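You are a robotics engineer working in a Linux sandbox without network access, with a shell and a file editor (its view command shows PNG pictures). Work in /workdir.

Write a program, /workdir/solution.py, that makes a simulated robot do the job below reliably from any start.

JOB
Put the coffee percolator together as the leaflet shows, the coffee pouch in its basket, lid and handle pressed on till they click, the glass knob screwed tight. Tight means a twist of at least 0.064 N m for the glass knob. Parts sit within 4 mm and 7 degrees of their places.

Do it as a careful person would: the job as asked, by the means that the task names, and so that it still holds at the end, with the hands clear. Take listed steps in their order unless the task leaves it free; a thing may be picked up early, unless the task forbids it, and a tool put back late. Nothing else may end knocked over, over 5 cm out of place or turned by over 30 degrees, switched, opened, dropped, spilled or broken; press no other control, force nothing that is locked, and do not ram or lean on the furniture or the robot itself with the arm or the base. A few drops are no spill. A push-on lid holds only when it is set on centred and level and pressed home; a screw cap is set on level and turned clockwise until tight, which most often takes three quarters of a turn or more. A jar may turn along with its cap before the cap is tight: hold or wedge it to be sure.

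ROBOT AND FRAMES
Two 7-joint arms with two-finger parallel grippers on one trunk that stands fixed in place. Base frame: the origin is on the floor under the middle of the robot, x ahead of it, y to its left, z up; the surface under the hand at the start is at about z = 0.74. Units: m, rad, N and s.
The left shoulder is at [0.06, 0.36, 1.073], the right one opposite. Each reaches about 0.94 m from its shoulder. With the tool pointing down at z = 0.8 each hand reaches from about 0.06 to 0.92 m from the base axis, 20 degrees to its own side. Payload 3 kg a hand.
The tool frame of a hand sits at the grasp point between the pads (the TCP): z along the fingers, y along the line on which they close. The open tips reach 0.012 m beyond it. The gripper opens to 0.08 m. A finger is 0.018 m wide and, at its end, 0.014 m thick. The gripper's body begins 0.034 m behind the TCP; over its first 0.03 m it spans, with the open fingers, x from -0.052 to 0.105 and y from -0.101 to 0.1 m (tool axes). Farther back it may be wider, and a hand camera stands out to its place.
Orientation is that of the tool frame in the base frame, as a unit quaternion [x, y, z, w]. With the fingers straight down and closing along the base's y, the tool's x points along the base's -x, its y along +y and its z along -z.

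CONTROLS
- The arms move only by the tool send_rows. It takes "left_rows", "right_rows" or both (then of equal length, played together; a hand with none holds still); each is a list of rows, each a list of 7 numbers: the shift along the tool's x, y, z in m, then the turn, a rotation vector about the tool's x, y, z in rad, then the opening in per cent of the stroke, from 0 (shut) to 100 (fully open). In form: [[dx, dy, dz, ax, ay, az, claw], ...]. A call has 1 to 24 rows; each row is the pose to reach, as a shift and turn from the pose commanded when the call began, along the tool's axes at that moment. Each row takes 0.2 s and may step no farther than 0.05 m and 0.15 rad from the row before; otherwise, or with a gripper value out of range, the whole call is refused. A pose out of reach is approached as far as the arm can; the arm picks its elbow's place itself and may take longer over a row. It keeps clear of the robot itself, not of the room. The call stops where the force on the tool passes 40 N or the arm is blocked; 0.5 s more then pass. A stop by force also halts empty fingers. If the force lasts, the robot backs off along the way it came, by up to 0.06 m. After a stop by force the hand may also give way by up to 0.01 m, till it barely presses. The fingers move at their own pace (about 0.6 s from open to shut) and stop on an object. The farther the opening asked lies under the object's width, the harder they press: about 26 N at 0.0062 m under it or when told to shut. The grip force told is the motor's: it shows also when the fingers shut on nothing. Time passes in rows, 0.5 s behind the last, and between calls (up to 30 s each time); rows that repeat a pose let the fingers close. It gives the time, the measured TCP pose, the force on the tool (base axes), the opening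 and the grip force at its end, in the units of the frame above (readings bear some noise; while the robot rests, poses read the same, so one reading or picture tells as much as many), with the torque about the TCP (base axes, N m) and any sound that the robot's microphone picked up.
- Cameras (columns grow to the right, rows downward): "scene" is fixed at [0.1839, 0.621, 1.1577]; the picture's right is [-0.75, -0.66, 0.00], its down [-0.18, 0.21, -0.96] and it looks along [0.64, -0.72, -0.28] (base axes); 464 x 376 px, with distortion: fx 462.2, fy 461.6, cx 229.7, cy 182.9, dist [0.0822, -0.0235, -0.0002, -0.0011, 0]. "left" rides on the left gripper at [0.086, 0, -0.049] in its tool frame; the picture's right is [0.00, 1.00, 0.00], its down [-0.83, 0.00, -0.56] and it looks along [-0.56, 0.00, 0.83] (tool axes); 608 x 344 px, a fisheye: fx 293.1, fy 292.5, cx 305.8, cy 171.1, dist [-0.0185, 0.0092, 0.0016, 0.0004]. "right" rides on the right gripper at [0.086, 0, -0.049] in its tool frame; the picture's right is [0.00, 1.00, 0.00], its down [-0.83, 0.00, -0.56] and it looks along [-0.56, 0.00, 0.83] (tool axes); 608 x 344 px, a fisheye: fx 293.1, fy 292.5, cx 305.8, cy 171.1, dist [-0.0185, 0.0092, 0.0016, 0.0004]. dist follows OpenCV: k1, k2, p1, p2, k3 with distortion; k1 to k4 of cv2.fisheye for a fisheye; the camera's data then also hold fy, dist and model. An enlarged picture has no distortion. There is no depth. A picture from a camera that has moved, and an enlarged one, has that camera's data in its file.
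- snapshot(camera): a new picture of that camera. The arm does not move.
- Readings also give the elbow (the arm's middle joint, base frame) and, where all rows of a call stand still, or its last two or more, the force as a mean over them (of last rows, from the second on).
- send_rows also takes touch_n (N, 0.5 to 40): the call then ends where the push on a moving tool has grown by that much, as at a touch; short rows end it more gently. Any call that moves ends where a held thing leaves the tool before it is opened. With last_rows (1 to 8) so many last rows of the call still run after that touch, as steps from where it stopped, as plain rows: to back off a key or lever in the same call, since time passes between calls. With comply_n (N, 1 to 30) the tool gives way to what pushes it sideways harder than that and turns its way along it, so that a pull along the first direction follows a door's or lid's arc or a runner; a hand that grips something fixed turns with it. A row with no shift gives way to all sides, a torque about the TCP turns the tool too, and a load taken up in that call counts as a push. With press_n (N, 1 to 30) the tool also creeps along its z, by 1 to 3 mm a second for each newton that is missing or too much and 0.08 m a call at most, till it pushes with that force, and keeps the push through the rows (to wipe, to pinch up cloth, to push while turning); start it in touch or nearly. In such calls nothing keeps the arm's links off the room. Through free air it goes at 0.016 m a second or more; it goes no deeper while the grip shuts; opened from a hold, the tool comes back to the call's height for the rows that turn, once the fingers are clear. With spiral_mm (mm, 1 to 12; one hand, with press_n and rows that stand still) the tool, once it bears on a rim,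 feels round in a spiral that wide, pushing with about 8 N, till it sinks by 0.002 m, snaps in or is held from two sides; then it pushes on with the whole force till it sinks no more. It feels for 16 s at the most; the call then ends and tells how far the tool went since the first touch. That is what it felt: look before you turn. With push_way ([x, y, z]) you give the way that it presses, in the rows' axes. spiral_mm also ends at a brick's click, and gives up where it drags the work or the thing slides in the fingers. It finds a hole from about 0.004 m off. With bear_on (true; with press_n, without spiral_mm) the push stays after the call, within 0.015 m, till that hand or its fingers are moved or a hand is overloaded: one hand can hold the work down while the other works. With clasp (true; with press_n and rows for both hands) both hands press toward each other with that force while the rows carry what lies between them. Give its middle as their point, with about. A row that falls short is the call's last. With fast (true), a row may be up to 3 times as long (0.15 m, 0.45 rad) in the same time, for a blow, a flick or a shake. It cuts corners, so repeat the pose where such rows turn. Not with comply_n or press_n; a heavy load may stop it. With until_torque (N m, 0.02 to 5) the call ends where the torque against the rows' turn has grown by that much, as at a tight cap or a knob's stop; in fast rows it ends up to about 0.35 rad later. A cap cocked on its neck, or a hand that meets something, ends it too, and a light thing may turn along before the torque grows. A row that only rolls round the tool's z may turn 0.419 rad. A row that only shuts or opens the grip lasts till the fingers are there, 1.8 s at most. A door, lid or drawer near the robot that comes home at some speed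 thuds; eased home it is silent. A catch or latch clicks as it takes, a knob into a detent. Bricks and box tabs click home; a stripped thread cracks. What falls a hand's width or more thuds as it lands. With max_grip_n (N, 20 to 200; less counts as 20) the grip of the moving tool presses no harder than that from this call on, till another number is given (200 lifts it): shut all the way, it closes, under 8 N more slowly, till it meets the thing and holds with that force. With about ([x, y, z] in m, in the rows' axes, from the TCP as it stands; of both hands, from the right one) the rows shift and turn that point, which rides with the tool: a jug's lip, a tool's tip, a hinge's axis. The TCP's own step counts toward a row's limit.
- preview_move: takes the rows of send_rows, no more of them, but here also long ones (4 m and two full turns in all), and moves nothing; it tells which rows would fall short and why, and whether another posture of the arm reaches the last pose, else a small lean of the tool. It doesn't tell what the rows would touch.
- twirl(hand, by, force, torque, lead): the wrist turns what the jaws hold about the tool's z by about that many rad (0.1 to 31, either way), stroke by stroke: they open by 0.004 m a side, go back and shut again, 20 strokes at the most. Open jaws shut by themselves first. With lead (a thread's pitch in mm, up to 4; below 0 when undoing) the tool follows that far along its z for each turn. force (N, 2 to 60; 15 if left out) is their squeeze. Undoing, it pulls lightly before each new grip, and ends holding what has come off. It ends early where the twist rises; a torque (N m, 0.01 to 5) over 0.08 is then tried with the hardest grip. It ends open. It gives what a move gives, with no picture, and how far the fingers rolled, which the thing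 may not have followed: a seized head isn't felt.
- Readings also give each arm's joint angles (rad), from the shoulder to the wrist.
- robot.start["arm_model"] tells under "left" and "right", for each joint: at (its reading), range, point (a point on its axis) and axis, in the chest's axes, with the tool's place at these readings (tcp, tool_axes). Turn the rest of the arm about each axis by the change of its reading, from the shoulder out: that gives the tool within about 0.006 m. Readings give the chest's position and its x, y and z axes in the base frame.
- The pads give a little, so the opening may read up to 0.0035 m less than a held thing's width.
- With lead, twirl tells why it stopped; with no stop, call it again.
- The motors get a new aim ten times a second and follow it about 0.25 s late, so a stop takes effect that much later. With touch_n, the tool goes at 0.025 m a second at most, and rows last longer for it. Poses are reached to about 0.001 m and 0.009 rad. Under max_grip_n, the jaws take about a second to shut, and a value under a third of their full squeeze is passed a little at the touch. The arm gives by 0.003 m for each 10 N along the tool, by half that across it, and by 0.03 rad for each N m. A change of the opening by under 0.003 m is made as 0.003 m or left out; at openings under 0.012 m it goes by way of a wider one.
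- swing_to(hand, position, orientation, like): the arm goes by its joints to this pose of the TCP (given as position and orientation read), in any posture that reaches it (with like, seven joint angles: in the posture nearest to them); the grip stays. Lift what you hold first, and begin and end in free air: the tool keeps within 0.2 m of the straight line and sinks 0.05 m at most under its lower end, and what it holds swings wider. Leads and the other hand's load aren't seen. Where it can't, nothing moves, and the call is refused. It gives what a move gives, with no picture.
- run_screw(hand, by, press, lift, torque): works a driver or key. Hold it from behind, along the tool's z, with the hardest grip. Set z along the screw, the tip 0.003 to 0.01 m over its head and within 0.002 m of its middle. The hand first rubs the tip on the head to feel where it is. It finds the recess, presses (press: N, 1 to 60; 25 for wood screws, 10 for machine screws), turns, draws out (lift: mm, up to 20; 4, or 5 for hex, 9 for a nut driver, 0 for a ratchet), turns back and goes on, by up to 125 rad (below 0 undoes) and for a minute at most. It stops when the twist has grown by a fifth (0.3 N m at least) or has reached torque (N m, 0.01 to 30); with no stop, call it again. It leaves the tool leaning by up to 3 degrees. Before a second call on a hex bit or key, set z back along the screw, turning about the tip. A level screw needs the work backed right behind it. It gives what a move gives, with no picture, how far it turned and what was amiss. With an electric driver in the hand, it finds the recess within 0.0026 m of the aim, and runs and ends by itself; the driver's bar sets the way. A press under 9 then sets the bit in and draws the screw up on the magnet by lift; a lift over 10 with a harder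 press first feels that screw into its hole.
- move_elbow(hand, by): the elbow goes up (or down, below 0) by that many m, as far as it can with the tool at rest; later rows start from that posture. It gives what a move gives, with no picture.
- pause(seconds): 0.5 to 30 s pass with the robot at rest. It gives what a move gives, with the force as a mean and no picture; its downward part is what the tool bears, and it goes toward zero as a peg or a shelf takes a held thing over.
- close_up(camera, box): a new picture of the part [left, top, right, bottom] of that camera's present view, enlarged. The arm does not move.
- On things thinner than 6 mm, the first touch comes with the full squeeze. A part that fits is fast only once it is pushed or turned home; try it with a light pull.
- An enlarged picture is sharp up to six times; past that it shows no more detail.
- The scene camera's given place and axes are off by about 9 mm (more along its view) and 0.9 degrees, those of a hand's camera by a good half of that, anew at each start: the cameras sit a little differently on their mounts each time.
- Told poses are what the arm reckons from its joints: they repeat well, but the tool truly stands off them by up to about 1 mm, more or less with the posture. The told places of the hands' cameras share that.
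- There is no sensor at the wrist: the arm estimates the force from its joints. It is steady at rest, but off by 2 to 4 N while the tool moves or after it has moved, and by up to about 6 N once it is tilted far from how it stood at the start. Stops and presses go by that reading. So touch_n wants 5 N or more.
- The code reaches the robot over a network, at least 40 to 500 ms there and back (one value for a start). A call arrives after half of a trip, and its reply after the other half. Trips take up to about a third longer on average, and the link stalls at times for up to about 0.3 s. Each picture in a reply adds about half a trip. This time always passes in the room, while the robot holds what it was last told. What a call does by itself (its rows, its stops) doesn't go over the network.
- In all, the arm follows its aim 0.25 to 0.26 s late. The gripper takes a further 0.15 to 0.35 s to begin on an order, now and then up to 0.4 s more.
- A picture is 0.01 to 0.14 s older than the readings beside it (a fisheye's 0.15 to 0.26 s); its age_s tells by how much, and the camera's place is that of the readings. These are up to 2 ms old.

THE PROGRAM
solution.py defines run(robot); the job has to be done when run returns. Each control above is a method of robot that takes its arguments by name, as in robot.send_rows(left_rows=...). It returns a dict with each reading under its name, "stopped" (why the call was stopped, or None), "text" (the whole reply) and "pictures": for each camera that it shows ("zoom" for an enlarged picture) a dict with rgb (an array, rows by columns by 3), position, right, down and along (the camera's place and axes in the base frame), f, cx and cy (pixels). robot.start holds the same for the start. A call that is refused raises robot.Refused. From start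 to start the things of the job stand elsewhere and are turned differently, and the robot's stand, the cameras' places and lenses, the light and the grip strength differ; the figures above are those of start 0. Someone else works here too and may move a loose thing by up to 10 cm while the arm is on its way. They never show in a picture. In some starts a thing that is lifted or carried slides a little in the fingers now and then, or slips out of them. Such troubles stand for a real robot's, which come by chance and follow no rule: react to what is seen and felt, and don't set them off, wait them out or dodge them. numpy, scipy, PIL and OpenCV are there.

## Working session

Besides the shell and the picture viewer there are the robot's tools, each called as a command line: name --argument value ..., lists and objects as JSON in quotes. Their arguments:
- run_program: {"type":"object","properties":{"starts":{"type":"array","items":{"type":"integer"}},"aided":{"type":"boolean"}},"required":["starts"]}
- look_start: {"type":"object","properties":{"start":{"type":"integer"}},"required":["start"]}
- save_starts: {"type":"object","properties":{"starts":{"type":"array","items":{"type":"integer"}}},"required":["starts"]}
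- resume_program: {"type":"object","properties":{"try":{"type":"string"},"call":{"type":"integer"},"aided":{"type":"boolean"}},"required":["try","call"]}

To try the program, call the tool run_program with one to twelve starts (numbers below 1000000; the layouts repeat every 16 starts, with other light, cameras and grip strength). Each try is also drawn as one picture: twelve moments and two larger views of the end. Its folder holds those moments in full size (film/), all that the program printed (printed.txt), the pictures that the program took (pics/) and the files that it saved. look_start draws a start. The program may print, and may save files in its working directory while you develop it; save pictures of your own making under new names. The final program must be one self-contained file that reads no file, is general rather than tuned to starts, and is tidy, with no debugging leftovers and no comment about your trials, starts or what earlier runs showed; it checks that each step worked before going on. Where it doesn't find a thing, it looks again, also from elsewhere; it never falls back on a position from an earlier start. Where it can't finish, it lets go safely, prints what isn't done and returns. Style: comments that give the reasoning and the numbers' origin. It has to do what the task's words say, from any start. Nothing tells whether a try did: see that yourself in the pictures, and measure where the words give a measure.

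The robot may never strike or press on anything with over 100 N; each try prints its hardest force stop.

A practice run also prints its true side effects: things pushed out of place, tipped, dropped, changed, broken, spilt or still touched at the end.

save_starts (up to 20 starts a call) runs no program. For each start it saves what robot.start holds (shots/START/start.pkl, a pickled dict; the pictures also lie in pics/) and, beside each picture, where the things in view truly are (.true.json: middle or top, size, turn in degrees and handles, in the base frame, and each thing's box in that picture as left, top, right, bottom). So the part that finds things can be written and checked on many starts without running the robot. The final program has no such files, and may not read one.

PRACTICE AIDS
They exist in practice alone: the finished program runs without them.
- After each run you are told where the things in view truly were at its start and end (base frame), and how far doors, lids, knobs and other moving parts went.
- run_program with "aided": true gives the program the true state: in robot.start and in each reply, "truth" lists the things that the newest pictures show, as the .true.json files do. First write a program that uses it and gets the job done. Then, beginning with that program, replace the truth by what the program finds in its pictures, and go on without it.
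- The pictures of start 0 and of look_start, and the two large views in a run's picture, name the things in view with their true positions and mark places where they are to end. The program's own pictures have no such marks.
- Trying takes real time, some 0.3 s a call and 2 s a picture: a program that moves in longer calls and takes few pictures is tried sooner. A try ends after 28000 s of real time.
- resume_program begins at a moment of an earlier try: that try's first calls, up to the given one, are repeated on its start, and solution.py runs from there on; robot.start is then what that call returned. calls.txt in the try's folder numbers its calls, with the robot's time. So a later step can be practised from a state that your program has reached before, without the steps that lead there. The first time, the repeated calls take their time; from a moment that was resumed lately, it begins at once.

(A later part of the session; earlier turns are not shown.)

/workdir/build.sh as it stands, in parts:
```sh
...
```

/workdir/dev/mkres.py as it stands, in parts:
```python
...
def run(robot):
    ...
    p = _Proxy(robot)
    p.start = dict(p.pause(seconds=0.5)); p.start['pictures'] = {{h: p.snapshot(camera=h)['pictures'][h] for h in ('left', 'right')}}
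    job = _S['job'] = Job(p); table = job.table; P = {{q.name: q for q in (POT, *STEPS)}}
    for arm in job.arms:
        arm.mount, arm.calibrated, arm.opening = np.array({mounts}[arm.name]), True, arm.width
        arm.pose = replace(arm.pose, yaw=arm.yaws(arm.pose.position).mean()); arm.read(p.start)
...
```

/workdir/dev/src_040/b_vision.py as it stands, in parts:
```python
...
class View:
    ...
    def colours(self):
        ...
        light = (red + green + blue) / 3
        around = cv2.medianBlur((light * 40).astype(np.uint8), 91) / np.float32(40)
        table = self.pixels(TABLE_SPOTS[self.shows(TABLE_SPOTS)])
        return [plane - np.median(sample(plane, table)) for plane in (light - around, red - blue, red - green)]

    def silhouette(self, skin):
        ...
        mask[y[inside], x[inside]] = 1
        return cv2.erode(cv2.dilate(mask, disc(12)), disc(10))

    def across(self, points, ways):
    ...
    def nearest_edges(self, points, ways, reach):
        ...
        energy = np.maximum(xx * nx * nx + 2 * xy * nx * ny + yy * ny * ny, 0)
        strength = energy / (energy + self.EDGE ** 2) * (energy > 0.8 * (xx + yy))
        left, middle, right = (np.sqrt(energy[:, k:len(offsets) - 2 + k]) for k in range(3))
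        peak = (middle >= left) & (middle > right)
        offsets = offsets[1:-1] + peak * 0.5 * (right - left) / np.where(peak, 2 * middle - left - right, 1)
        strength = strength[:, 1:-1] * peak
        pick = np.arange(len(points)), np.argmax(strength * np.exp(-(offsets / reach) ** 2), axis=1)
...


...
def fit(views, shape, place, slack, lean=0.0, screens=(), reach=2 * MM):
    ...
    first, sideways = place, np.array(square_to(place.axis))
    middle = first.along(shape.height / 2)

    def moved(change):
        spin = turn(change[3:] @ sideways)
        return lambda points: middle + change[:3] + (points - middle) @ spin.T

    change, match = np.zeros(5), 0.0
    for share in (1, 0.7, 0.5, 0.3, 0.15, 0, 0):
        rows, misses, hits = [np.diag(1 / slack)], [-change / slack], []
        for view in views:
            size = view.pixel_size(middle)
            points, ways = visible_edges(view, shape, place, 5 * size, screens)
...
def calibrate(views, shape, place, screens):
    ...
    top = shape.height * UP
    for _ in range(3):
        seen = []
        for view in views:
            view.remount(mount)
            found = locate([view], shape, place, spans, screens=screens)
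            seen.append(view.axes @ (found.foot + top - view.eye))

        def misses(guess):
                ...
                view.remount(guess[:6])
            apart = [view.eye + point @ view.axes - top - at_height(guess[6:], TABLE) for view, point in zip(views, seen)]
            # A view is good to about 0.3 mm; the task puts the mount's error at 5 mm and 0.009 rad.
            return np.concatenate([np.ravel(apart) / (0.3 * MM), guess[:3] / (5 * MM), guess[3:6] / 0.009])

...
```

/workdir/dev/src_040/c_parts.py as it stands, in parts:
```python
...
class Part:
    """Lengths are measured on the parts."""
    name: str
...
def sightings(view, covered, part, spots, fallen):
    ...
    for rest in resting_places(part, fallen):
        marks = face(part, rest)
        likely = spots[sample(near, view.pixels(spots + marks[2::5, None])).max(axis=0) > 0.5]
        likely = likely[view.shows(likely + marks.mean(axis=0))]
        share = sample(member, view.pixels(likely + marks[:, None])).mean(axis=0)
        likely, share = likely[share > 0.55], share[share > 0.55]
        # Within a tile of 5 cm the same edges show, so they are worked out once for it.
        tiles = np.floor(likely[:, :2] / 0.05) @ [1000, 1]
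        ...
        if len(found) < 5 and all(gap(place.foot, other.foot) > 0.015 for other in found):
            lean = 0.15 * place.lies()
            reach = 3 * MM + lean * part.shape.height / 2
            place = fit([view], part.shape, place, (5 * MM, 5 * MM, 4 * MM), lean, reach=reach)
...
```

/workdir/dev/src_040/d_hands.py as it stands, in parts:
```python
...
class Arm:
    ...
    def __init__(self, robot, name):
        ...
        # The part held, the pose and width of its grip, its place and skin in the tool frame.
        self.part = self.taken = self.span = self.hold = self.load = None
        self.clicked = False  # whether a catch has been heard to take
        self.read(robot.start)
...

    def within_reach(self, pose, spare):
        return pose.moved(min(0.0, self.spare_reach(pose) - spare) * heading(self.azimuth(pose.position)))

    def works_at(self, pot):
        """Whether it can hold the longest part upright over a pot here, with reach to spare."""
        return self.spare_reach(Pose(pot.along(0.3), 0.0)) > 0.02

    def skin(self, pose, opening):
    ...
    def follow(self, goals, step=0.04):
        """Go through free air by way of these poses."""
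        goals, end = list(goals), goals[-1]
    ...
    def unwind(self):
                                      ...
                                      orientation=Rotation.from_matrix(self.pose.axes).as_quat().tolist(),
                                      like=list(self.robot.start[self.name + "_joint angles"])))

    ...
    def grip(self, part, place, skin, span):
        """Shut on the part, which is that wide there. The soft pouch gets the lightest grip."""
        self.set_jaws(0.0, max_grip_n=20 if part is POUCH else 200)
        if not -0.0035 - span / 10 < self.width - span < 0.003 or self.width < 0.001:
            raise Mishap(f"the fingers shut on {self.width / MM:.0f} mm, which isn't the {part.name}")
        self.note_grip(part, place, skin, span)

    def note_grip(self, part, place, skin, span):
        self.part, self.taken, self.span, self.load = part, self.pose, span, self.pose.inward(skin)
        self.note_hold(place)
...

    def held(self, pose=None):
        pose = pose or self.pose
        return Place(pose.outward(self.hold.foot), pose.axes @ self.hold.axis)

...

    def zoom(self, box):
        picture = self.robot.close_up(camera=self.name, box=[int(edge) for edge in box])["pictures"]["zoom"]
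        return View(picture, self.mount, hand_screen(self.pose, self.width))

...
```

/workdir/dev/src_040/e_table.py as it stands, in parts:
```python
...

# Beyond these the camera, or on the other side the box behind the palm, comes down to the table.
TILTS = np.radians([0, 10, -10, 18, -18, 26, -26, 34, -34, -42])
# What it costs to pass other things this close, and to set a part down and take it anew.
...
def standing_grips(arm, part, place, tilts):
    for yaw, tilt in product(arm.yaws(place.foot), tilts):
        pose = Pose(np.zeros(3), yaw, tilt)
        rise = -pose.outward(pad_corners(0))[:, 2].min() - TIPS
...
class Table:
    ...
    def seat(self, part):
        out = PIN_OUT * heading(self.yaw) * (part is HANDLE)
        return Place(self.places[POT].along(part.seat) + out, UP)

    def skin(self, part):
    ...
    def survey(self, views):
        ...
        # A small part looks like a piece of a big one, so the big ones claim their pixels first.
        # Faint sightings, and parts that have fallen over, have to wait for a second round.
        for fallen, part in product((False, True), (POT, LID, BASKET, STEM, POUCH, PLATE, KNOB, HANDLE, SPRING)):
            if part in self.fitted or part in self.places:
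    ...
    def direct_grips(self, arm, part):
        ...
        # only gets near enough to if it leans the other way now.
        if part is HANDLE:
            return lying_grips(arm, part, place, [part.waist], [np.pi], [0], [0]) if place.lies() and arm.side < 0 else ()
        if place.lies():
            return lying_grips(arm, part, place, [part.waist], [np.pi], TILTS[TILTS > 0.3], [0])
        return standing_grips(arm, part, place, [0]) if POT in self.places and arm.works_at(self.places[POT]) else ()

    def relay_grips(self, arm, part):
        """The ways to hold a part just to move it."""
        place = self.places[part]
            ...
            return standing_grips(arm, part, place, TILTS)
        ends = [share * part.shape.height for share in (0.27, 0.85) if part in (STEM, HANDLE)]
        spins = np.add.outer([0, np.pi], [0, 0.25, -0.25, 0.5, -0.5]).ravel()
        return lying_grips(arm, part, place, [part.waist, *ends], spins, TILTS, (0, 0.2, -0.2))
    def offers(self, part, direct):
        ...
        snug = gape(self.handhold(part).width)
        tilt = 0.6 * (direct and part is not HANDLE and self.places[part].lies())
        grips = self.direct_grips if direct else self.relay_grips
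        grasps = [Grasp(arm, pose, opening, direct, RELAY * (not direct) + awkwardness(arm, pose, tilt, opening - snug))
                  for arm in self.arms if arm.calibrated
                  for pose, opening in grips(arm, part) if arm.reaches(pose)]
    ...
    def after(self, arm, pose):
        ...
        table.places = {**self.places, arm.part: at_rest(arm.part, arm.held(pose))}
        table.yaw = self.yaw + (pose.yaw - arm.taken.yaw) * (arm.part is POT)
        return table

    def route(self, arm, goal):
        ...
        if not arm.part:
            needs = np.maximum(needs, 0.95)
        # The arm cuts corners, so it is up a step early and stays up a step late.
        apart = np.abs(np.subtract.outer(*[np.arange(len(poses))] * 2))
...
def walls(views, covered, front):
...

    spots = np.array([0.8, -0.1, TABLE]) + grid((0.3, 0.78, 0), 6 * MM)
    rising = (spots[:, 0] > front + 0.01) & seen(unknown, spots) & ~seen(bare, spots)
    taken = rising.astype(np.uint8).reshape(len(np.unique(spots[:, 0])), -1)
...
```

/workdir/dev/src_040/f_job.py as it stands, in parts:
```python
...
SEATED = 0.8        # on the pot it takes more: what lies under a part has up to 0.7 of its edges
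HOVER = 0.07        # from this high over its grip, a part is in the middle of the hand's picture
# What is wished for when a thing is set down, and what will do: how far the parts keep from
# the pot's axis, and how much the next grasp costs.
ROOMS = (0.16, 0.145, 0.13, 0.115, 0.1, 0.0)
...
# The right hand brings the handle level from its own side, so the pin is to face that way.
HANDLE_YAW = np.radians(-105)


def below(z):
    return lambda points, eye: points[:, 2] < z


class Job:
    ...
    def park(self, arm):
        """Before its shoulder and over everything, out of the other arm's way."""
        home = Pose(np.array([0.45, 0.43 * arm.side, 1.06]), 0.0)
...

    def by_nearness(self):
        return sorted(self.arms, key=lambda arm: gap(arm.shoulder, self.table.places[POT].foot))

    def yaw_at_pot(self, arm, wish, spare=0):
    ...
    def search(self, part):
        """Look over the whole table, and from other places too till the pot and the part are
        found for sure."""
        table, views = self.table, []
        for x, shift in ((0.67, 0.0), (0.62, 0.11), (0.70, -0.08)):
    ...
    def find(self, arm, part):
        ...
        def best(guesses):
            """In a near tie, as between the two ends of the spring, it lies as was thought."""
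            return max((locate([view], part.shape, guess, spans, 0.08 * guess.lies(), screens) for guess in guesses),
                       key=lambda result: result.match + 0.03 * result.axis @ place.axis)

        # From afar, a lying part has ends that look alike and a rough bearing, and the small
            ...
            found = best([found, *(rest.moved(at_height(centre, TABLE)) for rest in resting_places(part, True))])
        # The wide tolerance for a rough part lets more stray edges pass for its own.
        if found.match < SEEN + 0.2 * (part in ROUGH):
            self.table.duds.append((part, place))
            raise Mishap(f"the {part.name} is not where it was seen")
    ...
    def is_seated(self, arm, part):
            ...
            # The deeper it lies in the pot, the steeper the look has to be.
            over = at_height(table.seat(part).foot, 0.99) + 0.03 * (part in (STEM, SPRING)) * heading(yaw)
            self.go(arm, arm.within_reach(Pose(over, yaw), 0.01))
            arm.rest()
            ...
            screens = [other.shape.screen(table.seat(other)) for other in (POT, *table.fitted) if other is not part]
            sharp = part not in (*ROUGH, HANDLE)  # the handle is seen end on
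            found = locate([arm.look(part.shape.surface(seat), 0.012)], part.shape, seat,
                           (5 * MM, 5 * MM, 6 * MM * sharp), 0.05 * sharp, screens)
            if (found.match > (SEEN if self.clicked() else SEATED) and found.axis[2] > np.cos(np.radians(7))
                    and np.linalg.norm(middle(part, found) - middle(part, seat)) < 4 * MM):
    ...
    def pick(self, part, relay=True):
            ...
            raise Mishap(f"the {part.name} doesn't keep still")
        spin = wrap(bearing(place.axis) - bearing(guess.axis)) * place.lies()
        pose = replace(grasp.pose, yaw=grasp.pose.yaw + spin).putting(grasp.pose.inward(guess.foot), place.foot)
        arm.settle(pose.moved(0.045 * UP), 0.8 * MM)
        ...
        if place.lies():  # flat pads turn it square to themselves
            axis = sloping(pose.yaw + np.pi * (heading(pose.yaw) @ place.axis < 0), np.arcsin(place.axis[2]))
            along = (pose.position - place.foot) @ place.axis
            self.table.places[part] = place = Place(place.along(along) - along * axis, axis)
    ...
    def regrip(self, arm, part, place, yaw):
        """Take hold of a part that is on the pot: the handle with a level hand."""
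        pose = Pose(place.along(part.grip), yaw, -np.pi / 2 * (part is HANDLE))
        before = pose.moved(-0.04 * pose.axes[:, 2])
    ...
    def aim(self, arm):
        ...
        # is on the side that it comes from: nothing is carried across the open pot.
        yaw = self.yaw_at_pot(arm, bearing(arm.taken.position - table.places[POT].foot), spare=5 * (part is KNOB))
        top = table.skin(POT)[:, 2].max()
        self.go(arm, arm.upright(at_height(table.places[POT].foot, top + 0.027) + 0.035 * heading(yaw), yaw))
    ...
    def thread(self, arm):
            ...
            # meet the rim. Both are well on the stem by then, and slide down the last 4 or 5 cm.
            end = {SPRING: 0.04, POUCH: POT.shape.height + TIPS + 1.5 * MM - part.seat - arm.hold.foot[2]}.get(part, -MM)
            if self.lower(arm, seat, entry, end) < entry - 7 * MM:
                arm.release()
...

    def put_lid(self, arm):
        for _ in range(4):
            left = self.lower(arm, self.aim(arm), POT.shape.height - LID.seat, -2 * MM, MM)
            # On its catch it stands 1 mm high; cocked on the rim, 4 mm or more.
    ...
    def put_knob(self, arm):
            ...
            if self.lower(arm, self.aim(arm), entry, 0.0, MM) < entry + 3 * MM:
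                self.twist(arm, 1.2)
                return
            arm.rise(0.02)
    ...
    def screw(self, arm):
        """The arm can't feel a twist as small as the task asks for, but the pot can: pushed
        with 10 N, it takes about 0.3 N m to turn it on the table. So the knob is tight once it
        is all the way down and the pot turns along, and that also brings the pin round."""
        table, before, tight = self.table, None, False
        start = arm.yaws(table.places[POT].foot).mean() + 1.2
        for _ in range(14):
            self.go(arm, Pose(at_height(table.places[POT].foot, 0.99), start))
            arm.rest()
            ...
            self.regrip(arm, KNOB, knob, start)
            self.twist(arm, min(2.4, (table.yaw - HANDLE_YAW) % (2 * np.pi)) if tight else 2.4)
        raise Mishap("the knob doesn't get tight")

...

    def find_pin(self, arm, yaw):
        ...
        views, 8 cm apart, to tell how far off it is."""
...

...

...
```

```bash
cd /workdir && python3 - <<'EOF'
exec(open('dev/ed.py').read())
sub('d_hands.py','like=list(self.robot.start[self.name + "_joint angles"])))','like=list(self.robot.start["arm_model"][self.name]["at"])))')
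s=open('dev/mkres.py').read()
s=s.replace("p.start = dict(p.pause(seconds=0.5));","p.start = dict(p.pause(seconds=0.5)); p.start['arm_model'] = robot.start['arm_model'];")
s=s.replace("True, arm.width","True, min(0.08, arm.width)")
s=s.replace("'like'","'like'")
open('dev/mkres.py','w').write(s)
EOF
sed -n 108,168p runs/040_start38/dev.txt | cut -c1-170 | grep -v settled | tail -32; python3 -c "
import pickle;s=pickle.load(open('/workdir/shots/0/start.pkl','rb'));print(s['arm_model']['left']['at'],s['left_joint angles'])"
```

```text
[326 655s]   see screw knob m0.93 at [0.6708 0.0319 0.8994] moved [ 0.  -0.   0.4] lean 0.0 err [-0.2 -1.1 -0.1] tilt 0
[330 663s]   send r {'touch_n': 8} [0.6712 0.0328 0.9207] F [-1.7, 0.4, 0.5] w 0.0479 
[331 665s]   send r {'max_grip_n': 200} [0.6715 0.0325 0.9203] F [-1.8, 0.6, 0.4] w 0.0308 
[332 670s]   send r {'press_n': 10} [0.6708 0.0327 0.9193] F [-5.0, 1.4, 9.0] w 0.0308 
[339 684s]   see find_pot lid m0.89 at [0.6716 0.0322 0.8712] moved [0.8 0.3 0.2] lean 0.0 err [ 0.6 -0.8  0.2] tilt 0
[339 684s]   pot yaw 84 83.0
[340 684s]   see screw knob m0.96 at [0.6716 0.0322 0.8982] moved [ 0.  -0.  -0.9] lean 0.0 err [ 0.6 -0.8 -0.3] tilt 0
[345 694s]   send r {'touch_n': 8} [0.672  0.0324 0.9197] F [-1.0, -0.1, 2.3] w 0.0478 
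[346 695s]   send r {'max_grip_n': 200} [0.6721 0.0323 0.9189] F [-0.7, -0.2, 1.9] w 0.0309 
[347 700s]   send r {'press_n': 10} [0.6708 0.033  0.9174] F [-3.3, 0.8, 10.2] w 0.0309 
[354 713s]   see find_pot lid m0.86 at [0.6717 0.0322 0.8711] moved [0.1 0.  0.1] lean 0.0 err [-0.3 -0.8  0.1] tilt 0
[354 713s]   pot yaw 84 83.0
[355 713s]   see screw knob m0.98 at [0.6717 0.0322 0.897 ] moved [ 0.  -0.  -2.1] lean 0.0 err [-0.3 -0.8 -0.5] tilt 0
[359 722s]   send r {'touch_n': 8} [0.6714 0.0321 0.9179] F [-0.7, 0.6, 1.6] w 0.0479 
[360 724s]   send r {'max_grip_n': 200} [0.6716 0.0323 0.9181] F [0.5, 1.9, 1.6] w 0.0308 
[361 728s]   send r {'press_n': 10} [0.6727 0.0322 0.9172] F [-1.8, 0.8, 12.2] w 0.0308 
[368 742s]   see find_pot lid m0.88 at [0.6731 0.0315 0.8709] moved [ 1.4 -0.8 -0.1] lean 0.0 err [ 0.1 -0.5 -0.1] tilt 0
[368 742s]   pot yaw 8 8.0
[369 742s]   see screw knob m0.97 at [0.6731 0.0315 0.8965] moved [ 0.  -0.  -2.5] lean 0.0 err [ 0.1 -0.5 -0. ] tilt 0
[373 750s]   send r {'touch_n': 8} [0.6732 0.0314 0.9174] F [-1.2, 0.9, 2.0] w 0.0478 
[374 752s]   send r {'max_grip_n': 200} [0.6734 0.0315 0.9176] F [0.1, 2.2, 1.9] w 0.0309 
[375 757s]   send r {'press_n': 10} [0.6737 0.0319 0.9175] F [-1.5, -0.7, 10.3] w 0.0309 
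[381 769s]   see find_pot lid m0.90 at [0.6743 0.0315 0.8711] moved [1.3 0.  0.1] lean 0.0 err [ 0.3 -0.5  0.1] tilt 0
[381 769s]   pot yaw -104 -104.0
[382 769s]   see screw knob m0.98 at [0.6743 0.0315 0.8964] moved [-0.  -0.  -2.7] lean 0.0 err [ 0.3 -0.5 -0.1] tilt 0
[385 774s]   see find_pot lid m0.90 at [0.6742 0.0313 0.8713] moved [-0.1 -0.1  0.3] lean 0.0 err [ 0.2 -0.7  0.3] tilt 0
[386 774s]   see is_seated knob m0.97 at [0.6747 0.0311 0.8973] moved [ 0.5 -0.2  0. ] lean 0.0 err [ 0.7 -0.9  0.8] tilt 0
[386 774s] seated knob True {'centre': [0.674, 0.032, 0.913], 'tilt': 0, 'foot_top_z': [0.897, 0.93]}
[391 787s]   swing right [-0.202, -0.454, 0.026, 2.56, 0.01, 1.035, -0.183] 
[391 787s] === FIT handle
[396 798s]   see best handle m0.70 at [ 0.8307 -0.222   0.7522] moved [ 4.5 -5.4  0.2] lean 5.4 err [-0.8 -1.2 -0.2] tilt 89
[396 798s]   see best handle m0.72 at [ 0.8306 -0.222   0.7521] moved [ 0.8 -1.5  0.2] lean 1.5 err [-0.8 -1.2 -0.2] tilt 89
[0.06685, -0.04136, 0.04311, 2.03785, 0.00244, 1.14529, 0.11118] [0.066, -0.042, 0.044, 2.039, 0.002, 1.145, 0.112]
```

```bash
cd /workdir && cat > /tmp/s8.py <<'EOF'
arm=job.right; job.search(POT)
start=arm.yaws(table.places[POT].foot).mean()+1.2
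def state(tag):
    job.go(arm,Pose(at_height(table.places[POT].foot,.99),start)); arm.rest()
    v=arm.look(table.places[POT].foot+ring(.1,.09,12),.005); pot=job.find_pot(v); table.yaw=pot_yaw([v],pot)
    print(tag,'pot yaw',_true(POT)['yaw'],'knob yaw',_true(KNOB)['yaw'],_true(KNOB)['centre'])
def stroke(sign,press,n=5):
    axis=at_height(table.places[POT].foot,arm.pose.position[2]); T=[]
    for k in range(n):
        o={'press_n':press} if press else {}
        r=arm.send([replace(arm.pose,yaw=arm.pose.yaw-sign*s).putting(arm.pose.inward(axis),axis) for s in np.linspace(0,.2,7)[1:]],**o)
        T.append((r['right_torque'][2],r['right_force'][2]))
    print('  sign',sign,'press',press,'Tz,Fz',T)
state('begin')
job.regrip(arm,KNOB,table.seat(KNOB),start); arm.release(); stroke(1,0); stroke(-1,0); arm.rise(.04)
for sign,press in ((1,10),(1,20),(1,30),(-1,0),(-1,10)):
    state('before'); job.regrip(arm,KNOB,table.seat(KNOB),start); stroke(sign,press,4); arm.release(); arm.rise(.04)
state('end')
EOF
python3 dev/mkres.py 040_start38 386 /tmp/s8.py
```

```text
1855 solution.py
dict_keys(['left', 'right']) ['stem', 'spring', 'basket', 'pouch', 'plate', 'lid', 'knob']
```

resume_program --try "040_start38" --call 386 --aided true

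```text
start 38: the program ran to its end; ended at 1005 s after 119 calls; force stops 0; side effects: none; picture: runs/049_start38/film.png
truly, at the start (base frame, m): percolator pot middle [0.671, 0.03, 0.809], turned 85.0 degrees; pump stem middle [0.792, -0.066, 0.811], turned -2.0 degrees; basket spring middle [0.775, 0.097, 0.749], turned 19.0 degrees; coffee basket middle [0.646, 0.275, 0.76], turned 10.0 degrees; coffee pouch middle [0.762, 0.289, 0.753], turned 131.0 degrees; spreader plate middle [0.669, -0.404, 0.748], turned -159.0 degrees; percolator lid middle [0.743, -0.27, 0.756], turned -96.0 degrees; glass knob middle [0.699, -0.148, 0.756], turned -117.0 degrees; wooden handle middle [0.863, -0.189, 0.753], turned -135.0 degrees
truly, at the end (base frame, m): percolator pot middle [0.681, 0.031, 0.809], turned 166.0 degrees; pump stem middle [0.68, 0.032, 0.815], turned 15.0 degrees; spreader plate middle [0.68, 0.031, 0.872], turned -147.0 degrees; percolator lid middle [0.679, 0.032, 0.887], turned -100.0 degrees; glass knob middle [0.679, 0.032, 0.914], turned 25.0 degrees; burner grate middle [0.735, 0.728, 0.965], turned 0.0 degrees; burner cap middle [0.734, 0.728, 0.954], turned 0.0 degrees; leaflet middle [1.042, -0.137, 0.873], turned -95.0 degrees
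begin pot yaw -106.0 knob yaw 25.0 [0.675, 0.032, 0.913]
  sign 1 press 0 Tz,Fz [(0.15, 1.5), (0.18, 1.4), (0.05, 1.9), (0.16, 1.2), (0.06, 1.4)]
  sign -1 press 0 Tz,Fz [(0.22, 1.4), (0.01, 1.5), (0.05, 0.9), (0.09, 0.6), (0.07, 2.1)]
before pot yaw -106.0 knob yaw 25.0 [0.674, 0.032, 0.913]
  sign 1 press 10 Tz,Fz [(0.48, 11.6), (0.3, 9.7), (0.25, 11.1), (0.38, 9.8)]
before pot yaw -150.0 knob yaw -19.0 [0.676, 0.032, 0.913]
  sign 1 press 20 Tz,Fz [(0.77, 20.8), (0.59, 20.0), (0.54, 20.7), (0.31, 20.6)]
before pot yaw 172.0 knob yaw -58.0 [0.678, 0.031, 0.913]
  sign 1 press 30 Tz,Fz [(0.52, 28.0), (0.53, 29.9), (0.43, 27.5), (0.69, 28.0)]
before pot yaw 164.0 knob yaw -66.0 [0.68, 0.033, 0.913]
  sign -1 press 0 Tz,Fz [(0.13, 1.7), (0.19, 2.0), (0.05, 1.5), (0.22, 1.9)]
before pot yaw 166.0 knob yaw -20.0 [0.68, 0.032, 0.914]
  sign -1 press 10 Tz,Fz [(0.09, 9.6), (0.02, 8.8), (0.17, 11.6), (0.09, 9.3)]
end pot yaw 166.0 knob yaw 25.0 [0.679, 0.032, 0.914]
```

```bash
cd /workdir && cat > /tmp/s9.py <<'EOF'
arm=job.right; job.search(POT)
start=arm.yaws(table.places[POT].foot).mean()
def state(tag):
    job.go(arm,Pose(at_height(table.places[POT].foot,.99),start)); arm.rest()
    v=arm.look(table.places[POT].foot+ring(.1,.09,12),.005); pot=job.find_pot(v); table.yaw=pot_yaw([v],pot)
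    print(tag,'pot yaw',_true(POT)['yaw'],'knob yaw',_true(KNOB)['yaw'],'rel',(_true(KNOB)['yaw']-_true(POT)['yaw'])%360,_true(KNOB)['centre'])
def tw(**k):
    job.regrip(arm,KNOB,table.seat(KNOB),start); arm.part=None
    r=p.twirl(hand='right',**k); arm.read(r)
    print(k,r['stopped'],[l for l in r['text'].split(chr(10)) if not l.startswith(('left','chest','right_','clock'))])
    arm.set_jaws(.05); arm.rise(.04); state('after')
state('begin')
tw(by=1.0,lead=3,torque=0.064)
tw(by=1.0,lead=3,torque=0.15)
tw(by=-0.15,force=15)
tw(by=-0.3,force=15)
tw(by=2.0,lead=3,torque=0.064)
tw(by=2.0,lead=3,torque=0.15)
EOF
python3 dev/mkres.py 040_start38 386 /tmp/s9.py
```

```text
1855 solution.py
dict_keys(['left', 'right']) ['stem', 'spring', 'basket', 'pouch', 'plate', 'lid', 'knob']
```

resume_program --try "040_start38" --call 386 --aided true

```text
start 38: the program ran to its end; ended at 995 s after 95 calls; force stops 0; side effects: none; picture: runs/050_start38/film.png
truly, at the start (base frame, m): percolator pot middle [0.671, 0.03, 0.809], turned 85.0 degrees; pump stem middle [0.792, -0.066, 0.811], turned -2.0 degrees; basket spring middle [0.775, 0.097, 0.749], turned 19.0 degrees; coffee basket middle [0.646, 0.275, 0.76], turned 10.0 degrees; coffee pouch middle [0.762, 0.289, 0.753], turned 131.0 degrees; spreader plate middle [0.669, -0.404, 0.748], turned -159.0 degrees; percolator lid middle [0.743, -0.27, 0.756], turned -96.0 degrees; glass knob middle [0.699, -0.148, 0.756], turned -117.0 degrees; wooden handle middle [0.863, -0.189, 0.753], turned -135.0 degrees
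truly, at the end (base frame, m): percolator pot middle [0.678, 0.025, 0.809], turned 93.0 degrees; pump stem middle [0.678, 0.026, 0.815], turned -58.0 degrees; spreader plate middle [0.678, 0.026, 0.872], turned 141.0 degrees; percolator lid middle [0.678, 0.027, 0.887], turned -171.0 degrees; glass knob middle [0.678, 0.027, 0.913], turned -135.0 degrees; wooden handle middle [0.863, -0.189, 0.753], turned -135.0 degrees; burner grate middle [0.735, 0.728, 0.965], turned 0.0 degrees; burner cap middle [0.734, 0.728, 0.954], turned 0.0 degrees; leaflet middle [1.042, -0.137, 0.873], turned -95.0 degrees
begin pot yaw -106.0 knob yaw 25.0 rel 131.0 [0.675, 0.032, 0.913]
{'by': 1.0, 'lead': 3, 'torque': 0.064} the twist at the wrist rose to the torque asked for ['fingers rolled: 0.035', 'strokes: 2', 'stopped: the twist at the wrist rose to the torque asked for']
after pot yaw -108.0 knob yaw 24.0 rel 132.0 [0.674, 0.033, 0.913]
{'by': 1.0, 'lead': 3, 'torque': 0.15} None ['fingers rolled: 0.995', 'strokes: 1']
after pot yaw -165.0 knob yaw -33.0 rel 132.0 [0.675, 0.032, 0.913]
{'by': -0.15, 'force': 15} None ['fingers rolled: -0.157', 'strokes: 1']
after pot yaw -165.0 knob yaw -25.0 rel 140.0 [0.675, 0.032, 0.914]
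{'by': -0.3, 'force': 15} None ['fingers rolled: -0.297', 'strokes: 1']
after pot yaw -165.0 knob yaw -8.0 rel 157.0 [0.675, 0.032, 0.914]
{'by': 2.0, 'lead': 3, 'torque': 0.064} the twist at the wrist rose to the torque asked for ['fingers rolled: 0.209', 'strokes: 2', 'stopped: the twist at the wrist rose to the torque asked for']
after pot yaw -166.0 knob yaw -21.0 rel 145.0 [0.676, 0.032, 0.914]
{'by': 2.0, 'lead': 3, 'torque': 0.15} None ['fingers rolled: 2.007', 'strokes: 2']
after pot yaw 93.0 knob yaw -135.0 rel 132.0 [0.678, 0.027, 0.913]
```

```bash
cd /workdir
python3 - <<'EOF'
exec(open('dev/ed.py').read())
sub('b_vision.py',
'''            apart = [view.eye + point @ view.axes - top - at_height(guess[6:], TABLE) for view, point in zip(views, seen)]
''','''            common = at_height(guess[6:], TABLE) + top
            apart = [view.eye + point @ view.axes - common for view, point in zip(views, seen)]
''',
'''    change, match = np.zeros(5), 0.0
    for share in''','''    change, match = np.zeros(5), 0.0
    # Least squares, with the search for each point's edge narrowed round by round.
    for share in''',
'''        around = cv2.medianBlur((light * 40).astype(np.uint8), 91) / np.float32(40)
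''','''        around = cv2.medianBlur((light * 40).astype(np.uint8), 91) / np.float32(40)  # it takes bytes only
''',
'''        return cv2.erode(cv2.dilate(mask, disc(12)), disc(10))
''','''        return cv2.erode(cv2.dilate(mask, disc(12)), disc(10))  # fills in between the skin's points
''',
'''        strength = energy / (energy + self.EDGE ** 2) * (energy > 0.8 * (xx + yy))
        left, middle, right = (np.sqrt(energy[:, k:len(offsets) - 2 + k]) for k in range(3))
        peak = (middle >= left) & (middle > right)
        offsets = offsets[1:-1] + peak * 0.5 * (right - left) / np.where(peak, 2 * middle - left - right, 1)
''','''        # With 0.8 of its energy along the normal, an edge runs within 27 degrees of the way sought.
        strength = energy / (energy + self.EDGE ** 2) * (energy > 0.8 * (xx + yy))
        # A parabola through three neighbours places each peak to a fraction of a pixel.
        left, here, right = (np.sqrt(energy[:, k:len(offsets) - 2 + k]) for k in range(3))
        peak = (here >= left) & (here > right)
        offsets = offsets[1:-1] + peak * 0.5 * (right - left) / np.where(peak, 2 * here - left - right, 1)
''',
'''    middle = first.along(shape.height / 2)

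    def moved(change):
        spin = turn(change[3:] @ sideways)
        return lambda points: middle + change[:3] + (points - middle) @ spin.T
''','''    centre = first.along(shape.height / 2)

    def moved(change):
        spin = turn(change[3:] @ sideways)
        return lambda points: centre + change[:3] + (points - centre) @ spin.T
''','size = view.pixel_size(middle)','size = view.pixel_size(centre)')
sub('c_parts.py',
'''    """Lengths are measured on the parts."""''','''    """A part as it is seen, held and fitted. The lengths are measured on the parts."""''',
'''            lean = 0.15 * place.lies()
''','''            lean = 0.15 if place.lies() else 0.0  # about one step of the resting places
''',
'''        likely, share = likely[share > 0.55], share[share > 0.55]
''','''        likely, share = likely[share > 0.55], share[share > 0.55]  # most of the face has the colour
''',
'''        marks = face(part, rest)
''','''        marks = face(part, rest)
        # Two of the marks are enough to rule out nearly all of the table.
''')
sub('d_hands.py',
'''        self.part = self.taken = self.span = self.hold = self.load = None
''','''        self.part = self.taken = self.span = self.hold = self.load = None
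''',
'''        self.set_jaws(0.0, max_grip_n=20 if part is POUCH else 200)
''','''        self.set_jaws(0.0, max_grip_n=20 if part is POUCH else 200)
        # By the task the pads give by 3.5 mm, and the pouch gives by a tenth of its width.
''',
'''        """Go through free air by way of these poses."""''','''        """Go through free air by way of these poses, in calls of at most 24 rows."""''',
'''        return self.spare_reach(Pose(pot.along(0.3), 0.0)) > 0.02
''','''        return self.spare_reach(Pose(pot.along(POT.shape.height + STEM.grip + 0.03), 0.0)) > 0.02
''',
'''    def note_grip(self, part, place, skin, span):
''','''    def note_grip(self, part, place, skin, span):
''',
'''    def held(self, pose=None):
''','''    def held(self, pose=None):
        """Where the load is, with the hand where it is or at this pose."""
''',
'''    def within_reach(self, pose, spare):
''','''    def within_reach(self, pose, spare):
        """The pose, drawn back toward the shoulder if it leaves less reach than this to spare."""
''',
'''    def zoom(self, box):
''','''    def zoom(self, box):
        """A view of this box of the camera's picture."""
''')
sub('e_table.py',
'''# Beyond these the camera, or on the other side the box behind the palm, comes down to the table.
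''','''# The hand's tilts. Beyond them the camera or the box behind the palm comes down to the table.
''',
'''    for yaw, tilt in product(arm.yaws(place.foot), tilts):
''','''    """A leaning hand holds the part higher up, so that the pads' corners keep as clear as ever."""
    for yaw, tilt in product(arm.yaws(place.foot), tilts):
''',
'''        out = PIN_OUT * heading(self.yaw) * (part is HANDLE)
        return Place(self.places[POT].along(part.seat) + out, UP)
''','''        """The part's place on the pot."""
        out = PIN_OUT if part is HANDLE else 0.0
        return Place(self.places[POT].along(part.seat) + out * heading(self.yaw), UP)
''',
'''        # Faint sightings, and parts that have fallen over, have to wait for a second round.
''','''        # Sightings with under 0.6 of their edges, and fallen parts, have to wait for a second round.
''',
'''        if part is HANDLE:
            return lying_grips(arm, part, place, [part.waist], [np.pi], [0], [0]) if place.lies() and arm.side < 0 else ()
        if place.lies():
            return lying_grips(arm, part, place, [part.waist], [np.pi], TILTS[TILTS > 0.3], [0])
        return standing_grips(arm, part, place, [0]) if POT in self.places and arm.works_at(self.places[POT]) else ()
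''','''        if part is HANDLE:
            fits = place.lies() and arm.name == "right"
            return lying_grips(arm, part, place, [part.waist], [np.pi], [0], [0]) if fits else ()
        if place.lies():
            return lying_grips(arm, part, place, [part.waist], [np.pi], TILTS[TILTS > 0.3], [0])
        fits = POT in self.places and arm.works_at(self.places[POT])
        return standing_grips(arm, part, place, [0]) if fits else ()
''',
'''        ends = [share * part.shape.height for share in (0.27, 0.85) if part in (STEM, HANDLE)]
''','''        # A long part in a tight spot may have to be taken by an end, askew, or with a rolled hand.
        ends = [share * part.shape.height for share in (0.27, 0.85) if part in (STEM, HANDLE)]
''',
'''        tilt = 0.6 * (direct and part is not HANDLE and self.places[part].lies())
        grips = self.direct_grips if direct else self.relay_grips
        grasps = [Grasp(arm, pose, opening, direct, RELAY * (not direct) + awkwardness(arm, pose, tilt, opening - snug))
''','''        tilt = max(TILTS) if direct and part is not HANDLE and self.places[part].lies() else 0.0
        grips, extra = (self.direct_grips, 0.0) if direct else (self.relay_grips, RELAY)
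        grasps = [Grasp(arm, pose, opening, direct, extra + awkwardness(arm, pose, tilt, opening - snug))
''',
'''        table.yaw = self.yaw + (pose.yaw - arm.taken.yaw) * (arm.part is POT)
''','''        if arm.part is POT:
            table.yaw += pose.yaw - arm.taken.yaw
''',
'''            needs = np.maximum(needs, 0.95)
''','''            needs = np.maximum(needs, TABLE + KNOB.seat + KNOB.shape.height + 0.02)
''',
'''    spots = np.array([0.8, -0.1, TABLE]) + grid((0.3, 0.78, 0), 6 * MM)
''','''    spots = np.array([0.8, -0.1, TABLE]) + grid((0.3, 0.78, 0), 6 * MM)  # all that a hand can pass over
''')
sub('f_job.py',
'''def below(z):
''','''def below(z):
    """A screen for all that lies under this height."""
''',
'''            return max((locate([view], part.shape, guess, spans, 0.08 * guess.lies(), screens) for guess in guesses),
                       key=lambda result: result.match + 0.03 * result.axis @ place.axis)
''','''            results = [locate([view], part.shape, guess, spans, 0.08 if guess.lies() else 0.0, screens)
                       for guess in guesses]
            return max(results, key=lambda result: result.match + 0.03 * result.axis @ place.axis)
''',
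'''        # The wide tolerance for a rough part lets more stray edges pass for its own.
        if found.match < SEEN + 0.2 * (part in ROUGH):
''','''        # Stray edges pass more easily for those of a rough part, and wood grain for the handle's.
        if found.match < (0.55 if part in ROUGH else 0.5 if part is HANDLE else SEEN):
''',
'''            over = at_height(table.seat(part).foot, 0.99) + 0.03 * (part in (STEM, SPRING)) * heading(yaw)
''','''            over = at_height(table.seat(part).foot, OVER_POT) + (0.03 if part in (STEM, SPRING) else 0) * heading(yaw)
''',
'''            sharp = part not in (*ROUGH, HANDLE)  # the handle is seen end on
            found = locate([arm.look(part.shape.surface(seat), 0.012)], part.shape, seat,
                           (5 * MM, 5 * MM, 6 * MM * sharp), 0.05 * sharp, screens)
''','''            # A rough part's height shows only as a shift, and so does the handle's, seen end on.
            rise, lean = (0.0, 0.0) if part in (*ROUGH, HANDLE) else (6 * MM, 0.05)
            view = arm.look(part.shape.surface(seat), 0.012)
            found = locate([view], part.shape, seat, (5 * MM, 5 * MM, rise), lean, screens)
            # After a click there is no doubt that it is there. The 7 degrees and 4 mm are the task's.
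''',
'''HOVER = 0.07        # from this high over its grip, a part is in the middle of the hand's picture
''','''HOVER = 0.07        # from this high over its grip, a part is in the middle of the hand's picture
OVER_POT = 0.99     # the same height for the top of the pot
''',
'''Pose(at_height(table.places[POT].foot, 0.99), start))''','''Pose(at_height(table.places[POT].foot, OVER_POT), start))''',
'''        spin = wrap(bearing(place.axis) - bearing(guess.axis)) * place.lies()
''','''        spin = wrap(bearing(place.axis) - bearing(guess.axis)) if place.lies() else 0.0
''',
'''            axis = sloping(pose.yaw + np.pi * (heading(pose.yaw) @ place.axis < 0), np.arcsin(place.axis[2]))
''','''            way = pose.yaw if heading(pose.yaw) @ place.axis > 0 else pose.yaw + np.pi
            axis = sloping(way, np.arcsin(place.axis[2]))
''',
'''yaw, -np.pi / 2 * (part is HANDLE))''','''yaw, -np.pi / 2 if part is HANDLE else 0.0)''',
'''        yaw = self.yaw_at_pot(arm, bearing(arm.taken.position - table.places[POT].foot), spare=5 * (part is KNOB))
''','''        side = bearing(arm.taken.position - table.places[POT].foot)
        yaw = self.yaw_at_pot(arm, side, spare=5 if part is KNOB else 0)
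''',
'''            end = {SPRING: 0.04, POUCH: POT.shape.height + TIPS + 1.5 * MM - part.seat - arm.hold.foot[2]}.get(part, -MM)
''','''            over_rim = POT.shape.height + TIPS + 1.5 * MM - part.seat - arm.hold.foot[2]
            end = {SPRING: 0.04, POUCH: over_rim}.get(part, -MM)
            # What has gone 7 mm past the tip is on the stem: no bore's mouth is that deep.
''',
'''        """The arm can't feel a twist as small as the task asks for, but the pot can: pushed
        with 10 N, it takes about 0.3 N m to turn it on the table. So the knob is tight once it
        is all the way down and the pot turns along, and that also brings the pin round."""
''','''        """The torque reading wanders by more than the 0.064 N m that the task asks for, so the
        pot is the gauge: pushed with 10 N, it takes over 0.2 N m to turn it on the table. The
        knob is tight once it is all the way down and the pot turns along, and that also brings
        the pin round. The thread has a turn and a half of 3 mm each."""
''',
'''        start = arm.yaws(table.places[POT].foot).mean() + 1.2
''','''        start = arm.yaws(table.places[POT].foot).mean() + STROKE / 2
''',
'''            self.twist(arm, min(2.4, (table.yaw - HANDLE_YAW) % (2 * np.pi)) if tight else 2.4)
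''','''            self.twist(arm, min(STROKE, (table.yaw - HANDLE_YAW) % (2 * np.pi)) if tight else STROKE)
''',
'''                self.twist(arm, 1.2)
''','''                self.twist(arm, STROKE / 2)
''',
'''HANDLE_YAW = np.radians(-105)
''','''HANDLE_YAW = np.radians(-105)
STROKE = 2.4        # of the wrist on the knob: as much as fits slowly into the rows of one call
''',
'''        for aside in (0.04, -0.04):
            arm.follow([arm.upright(seat.along(0.045) + 0.13 * heading(yaw) + aside * heading(yaw + np.pi / 2), yaw)], 0.02)
''','''        for aside in (0.04, -0.04):
            arm.follow([self.before_pin(arm, yaw).moved(aside * heading(yaw + np.pi / 2))], 0.02)
''',
'''    def find_pin(self, arm, yaw):
        """From 14 cm back the camera sees the pin over the top of the handle. It takes two
        views, 8 cm apart, to tell how far off it is."""
''','''    def before_pin(self, arm, yaw):
        """From 13 cm back and 45 mm up, the camera sees the pin over the top of the handle."""
        return arm.upright(self.table.seat(HANDLE).along(0.045) + 0.13 * heading(yaw), yaw)

    def find_pin(self, arm, yaw):
        """It takes two views, 8 cm apart, to tell how far off the thin pin is."""
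''',
'''        self.go(arm, arm.upright(self.table.seat(HANDLE).along(0.045) + 0.13 * heading(yaw), yaw))
''','''        self.go(arm, self.before_pin(arm, yaw))
''',
'''            if self.place_pot() | (part is KNOB and self.clear_sweep()):
                self.search(part)
''','''            if self.place_pot():
                self.search(part)
            if part is KNOB and self.clear_sweep():
                self.search(part)
''',
'''            arm.set_jaws(min(0.08, max(0.03, arm.width + 0.008 * (arm.opening == 0))))
''','''            # Shut jaws open only a little, since they may be inside the basket or the pot.
            width = arm.width + 0.008 if arm.opening == 0 else arm.width
            arm.set_jaws(np.clip(width, 0.03, 0.08))
''',
'''        """Look over the whole table, and from other places too till the pot and the part are
        found for sure."""
''','''        """Look over the whole table, and from other places too till the pot and the part are
        found for sure. From 35 cm up, four views that are 23 cm apart show most of it twice."""
''',
'''        """Before its shoulder and over everything, out of the other arm's way."""''',
'''        """Before its shoulder and over everything, out of the other arm's way."""''',
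'''    def by_nearness(self):
''','''    def by_nearness(self):
        """The arms, the one nearer to the pot first."""
''',
'''    def prepare(self):
''','''    def prepare(self):
        """Calibrate the cameras on the pot, and bring it to where both hands work at it."""
''',
'''    def withdraw(self):
''','''    def withdraw(self):
        """Leave the hands empty and clear, whatever has happened."""
''',
'''    def put_lid(self, arm):
''','''    def put_lid(self, arm):
        """Level into the pot's mouth, and home."""
''',
'''        for _ in range(3):
            pin = self.find_pin(arm, yaw)
            self.measure_load(arm)
''','''        for _ in range(3):
            pin = self.find_pin(arm, yaw)
            self.measure_load(arm)
            # If it hasn't gone 6 mm down the pin, it stands on top of it and has to feel round.
''')
EOF
./build.sh; awk 'length>120{print FILENAME": "FNR": "length}' src/[a-y]*.py; python3 -m pyflakes solution.py 2>&1 | head; grep -nE "\* \((part|arm|not|direct)" solution.py
```

```text
1749 solution.py
python3.13: No module named pyflakes
```

```bash
cd /workdir && cat > dev/lint.py <<'EOF'
import ast,re,builtins
s=open('/workdir/solution.py').read(); t=ast.parse(s)
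defs=set()
for n in ast.walk(t):
    if isinstance(n,(ast.FunctionDef,ast.ClassDef)): defs.add(n.name)
    elif isinstance(n,(ast.Import,ast.ImportFrom)): defs|={a.asname or a.name for a in n.names}
    elif isinstance(n,ast.Name) and isinstance(n.ctx,ast.Store): defs.add(n.id)
    elif isinstance(n,ast.arg): defs.add(n.arg)
    elif isinstance(n,ast.ExceptHandler) and n.name: defs.add(n.name)
loads={n.id for n in ast.walk(t) if isinstance(n,ast.Name) and isinstance(n.ctx,ast.Load)}
attrs={n.attr for n in ast.walk(t) if isinstance(n,ast.Attribute) and isinstance(n.ctx,ast.Load)}
stores={n.attr for n in ast.walk(t) if isinstance(n,ast.Attribute) and isinstance(n.ctx,ast.Store)}
print('unused',sorted((defs|stores)-loads-attrs)); print('undefined',sorted(loads-defs-set(dir(builtins))))
for f in ast.walk(t):
    if isinstance(f,ast.FunctionDef):
        st={n.id for n in ast.walk(f) if isinstance(n,ast.Name) and isinstance(n.ctx,ast.Store)}|{a.arg for a in f.args.args}
        ld={n.id for n in ast.walk(f) if isinstance(n,ast.Name) and isinstance(n.ctx,ast.Load)}
        if st-ld-{'_','self'}: print(f.name,st-ld-{'_','self'})
print('long',[i+1 for i,l in enumerate(s.split('\n')) if len(l)>120])
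EOF
python3 dev/lint.py; cat /tmp/ps.sh; timeout 500 python3 dev/plansim.py 0 5 random 2>&1 | tail -8 | cut -c1-200; ./build.sh dev
```

```text
unused ['_', '__init__']
undefined []
blue {'light', 'redness'}
cool {'light', 'redness'}
pale {'redness'}
dark {'redness'}
brown {'warmth'}
long []
for f in /tmp/p0.txt /tmp/p1.txt; do echo "== $(wc -l < $f) runs, $(grep -c ' OK ' $f) ok; mean picks $(awk '/ OK /{s+=$3;n++}END{print s/n}' $f)"; grep -E "FAIL|Trouble|SWEPT" $f | cut -c1-620; sort -k4,4nr $f | head -2 | cut -c1-500; done
0 OK 16 3s pot:r1 ->pot(0.61,0.06) ste:l*8 ->ste(0.75,0.00) ste:l1 SLIP ste(0.75,-0.01) ste:r1 MOVED spr(0.82,0.16) spr:l*7 ->spr(0.79,0.15) spr:l1 bas:l0 pou:l2 pla:r0 SLIP pla(0.75,-0.16) pla:r0 MOV
1 OK 14 1s ste:l0 spr:l1 MOVED bas(0.81,0.18) bas:l1 pou:l0 MOVED pla(0.71,-0.33) pla:r0 MOVED pot(0.74,-0.01) pot:r1 ->pot(0.65,0.00) lid:r*9 ->lid(0.82,-0.26) lid:r1 kno:r0 SLIP kno(0.66,-0.34) kno:
2 OK 19 19s pot:r1 ->pot(0.66,0.03) ste:r1 SLIP ste(0.73,-0.02)L30 pot:r1 ->pot(0.77,-0.24) ste:r*10 ->ste(0.75,-0.39) ste:r1 ->ste(0.75,-0.41) ste:r0 pot:r1 ->pot(0.66,0.03) pot:r1 ->pot(0.69,0.04) s
3 OK 11 1s pot:r0 ->pot(0.63,-0.15) ste:l0 spr:l0 bas:l0 SLIP bas(0.75,0.12) bas:l0 MOVED pou(0.77,0.33) pou:l0 pla:r*9 ->pla(0.82,-0.39) pla:r1 MOVED lid(0.66,-0.56) lid:r0 kno:r0 han:r2
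4 OK 14 6s MOVED pot(0.85,-0.37) han:r0 ->han(0.78,-0.15) pot:r1 ->pot(0.61,-0.02) ste:l0 spr:l0 MOVED bas(0.69,0.30) bas:l0 pou:l*9 ->pou(0.82,0.24) pou:l1 SLIP pou(0.81,0.18) pou:l1 pla:r0 lid:r0 SL
1893 solution.py
```

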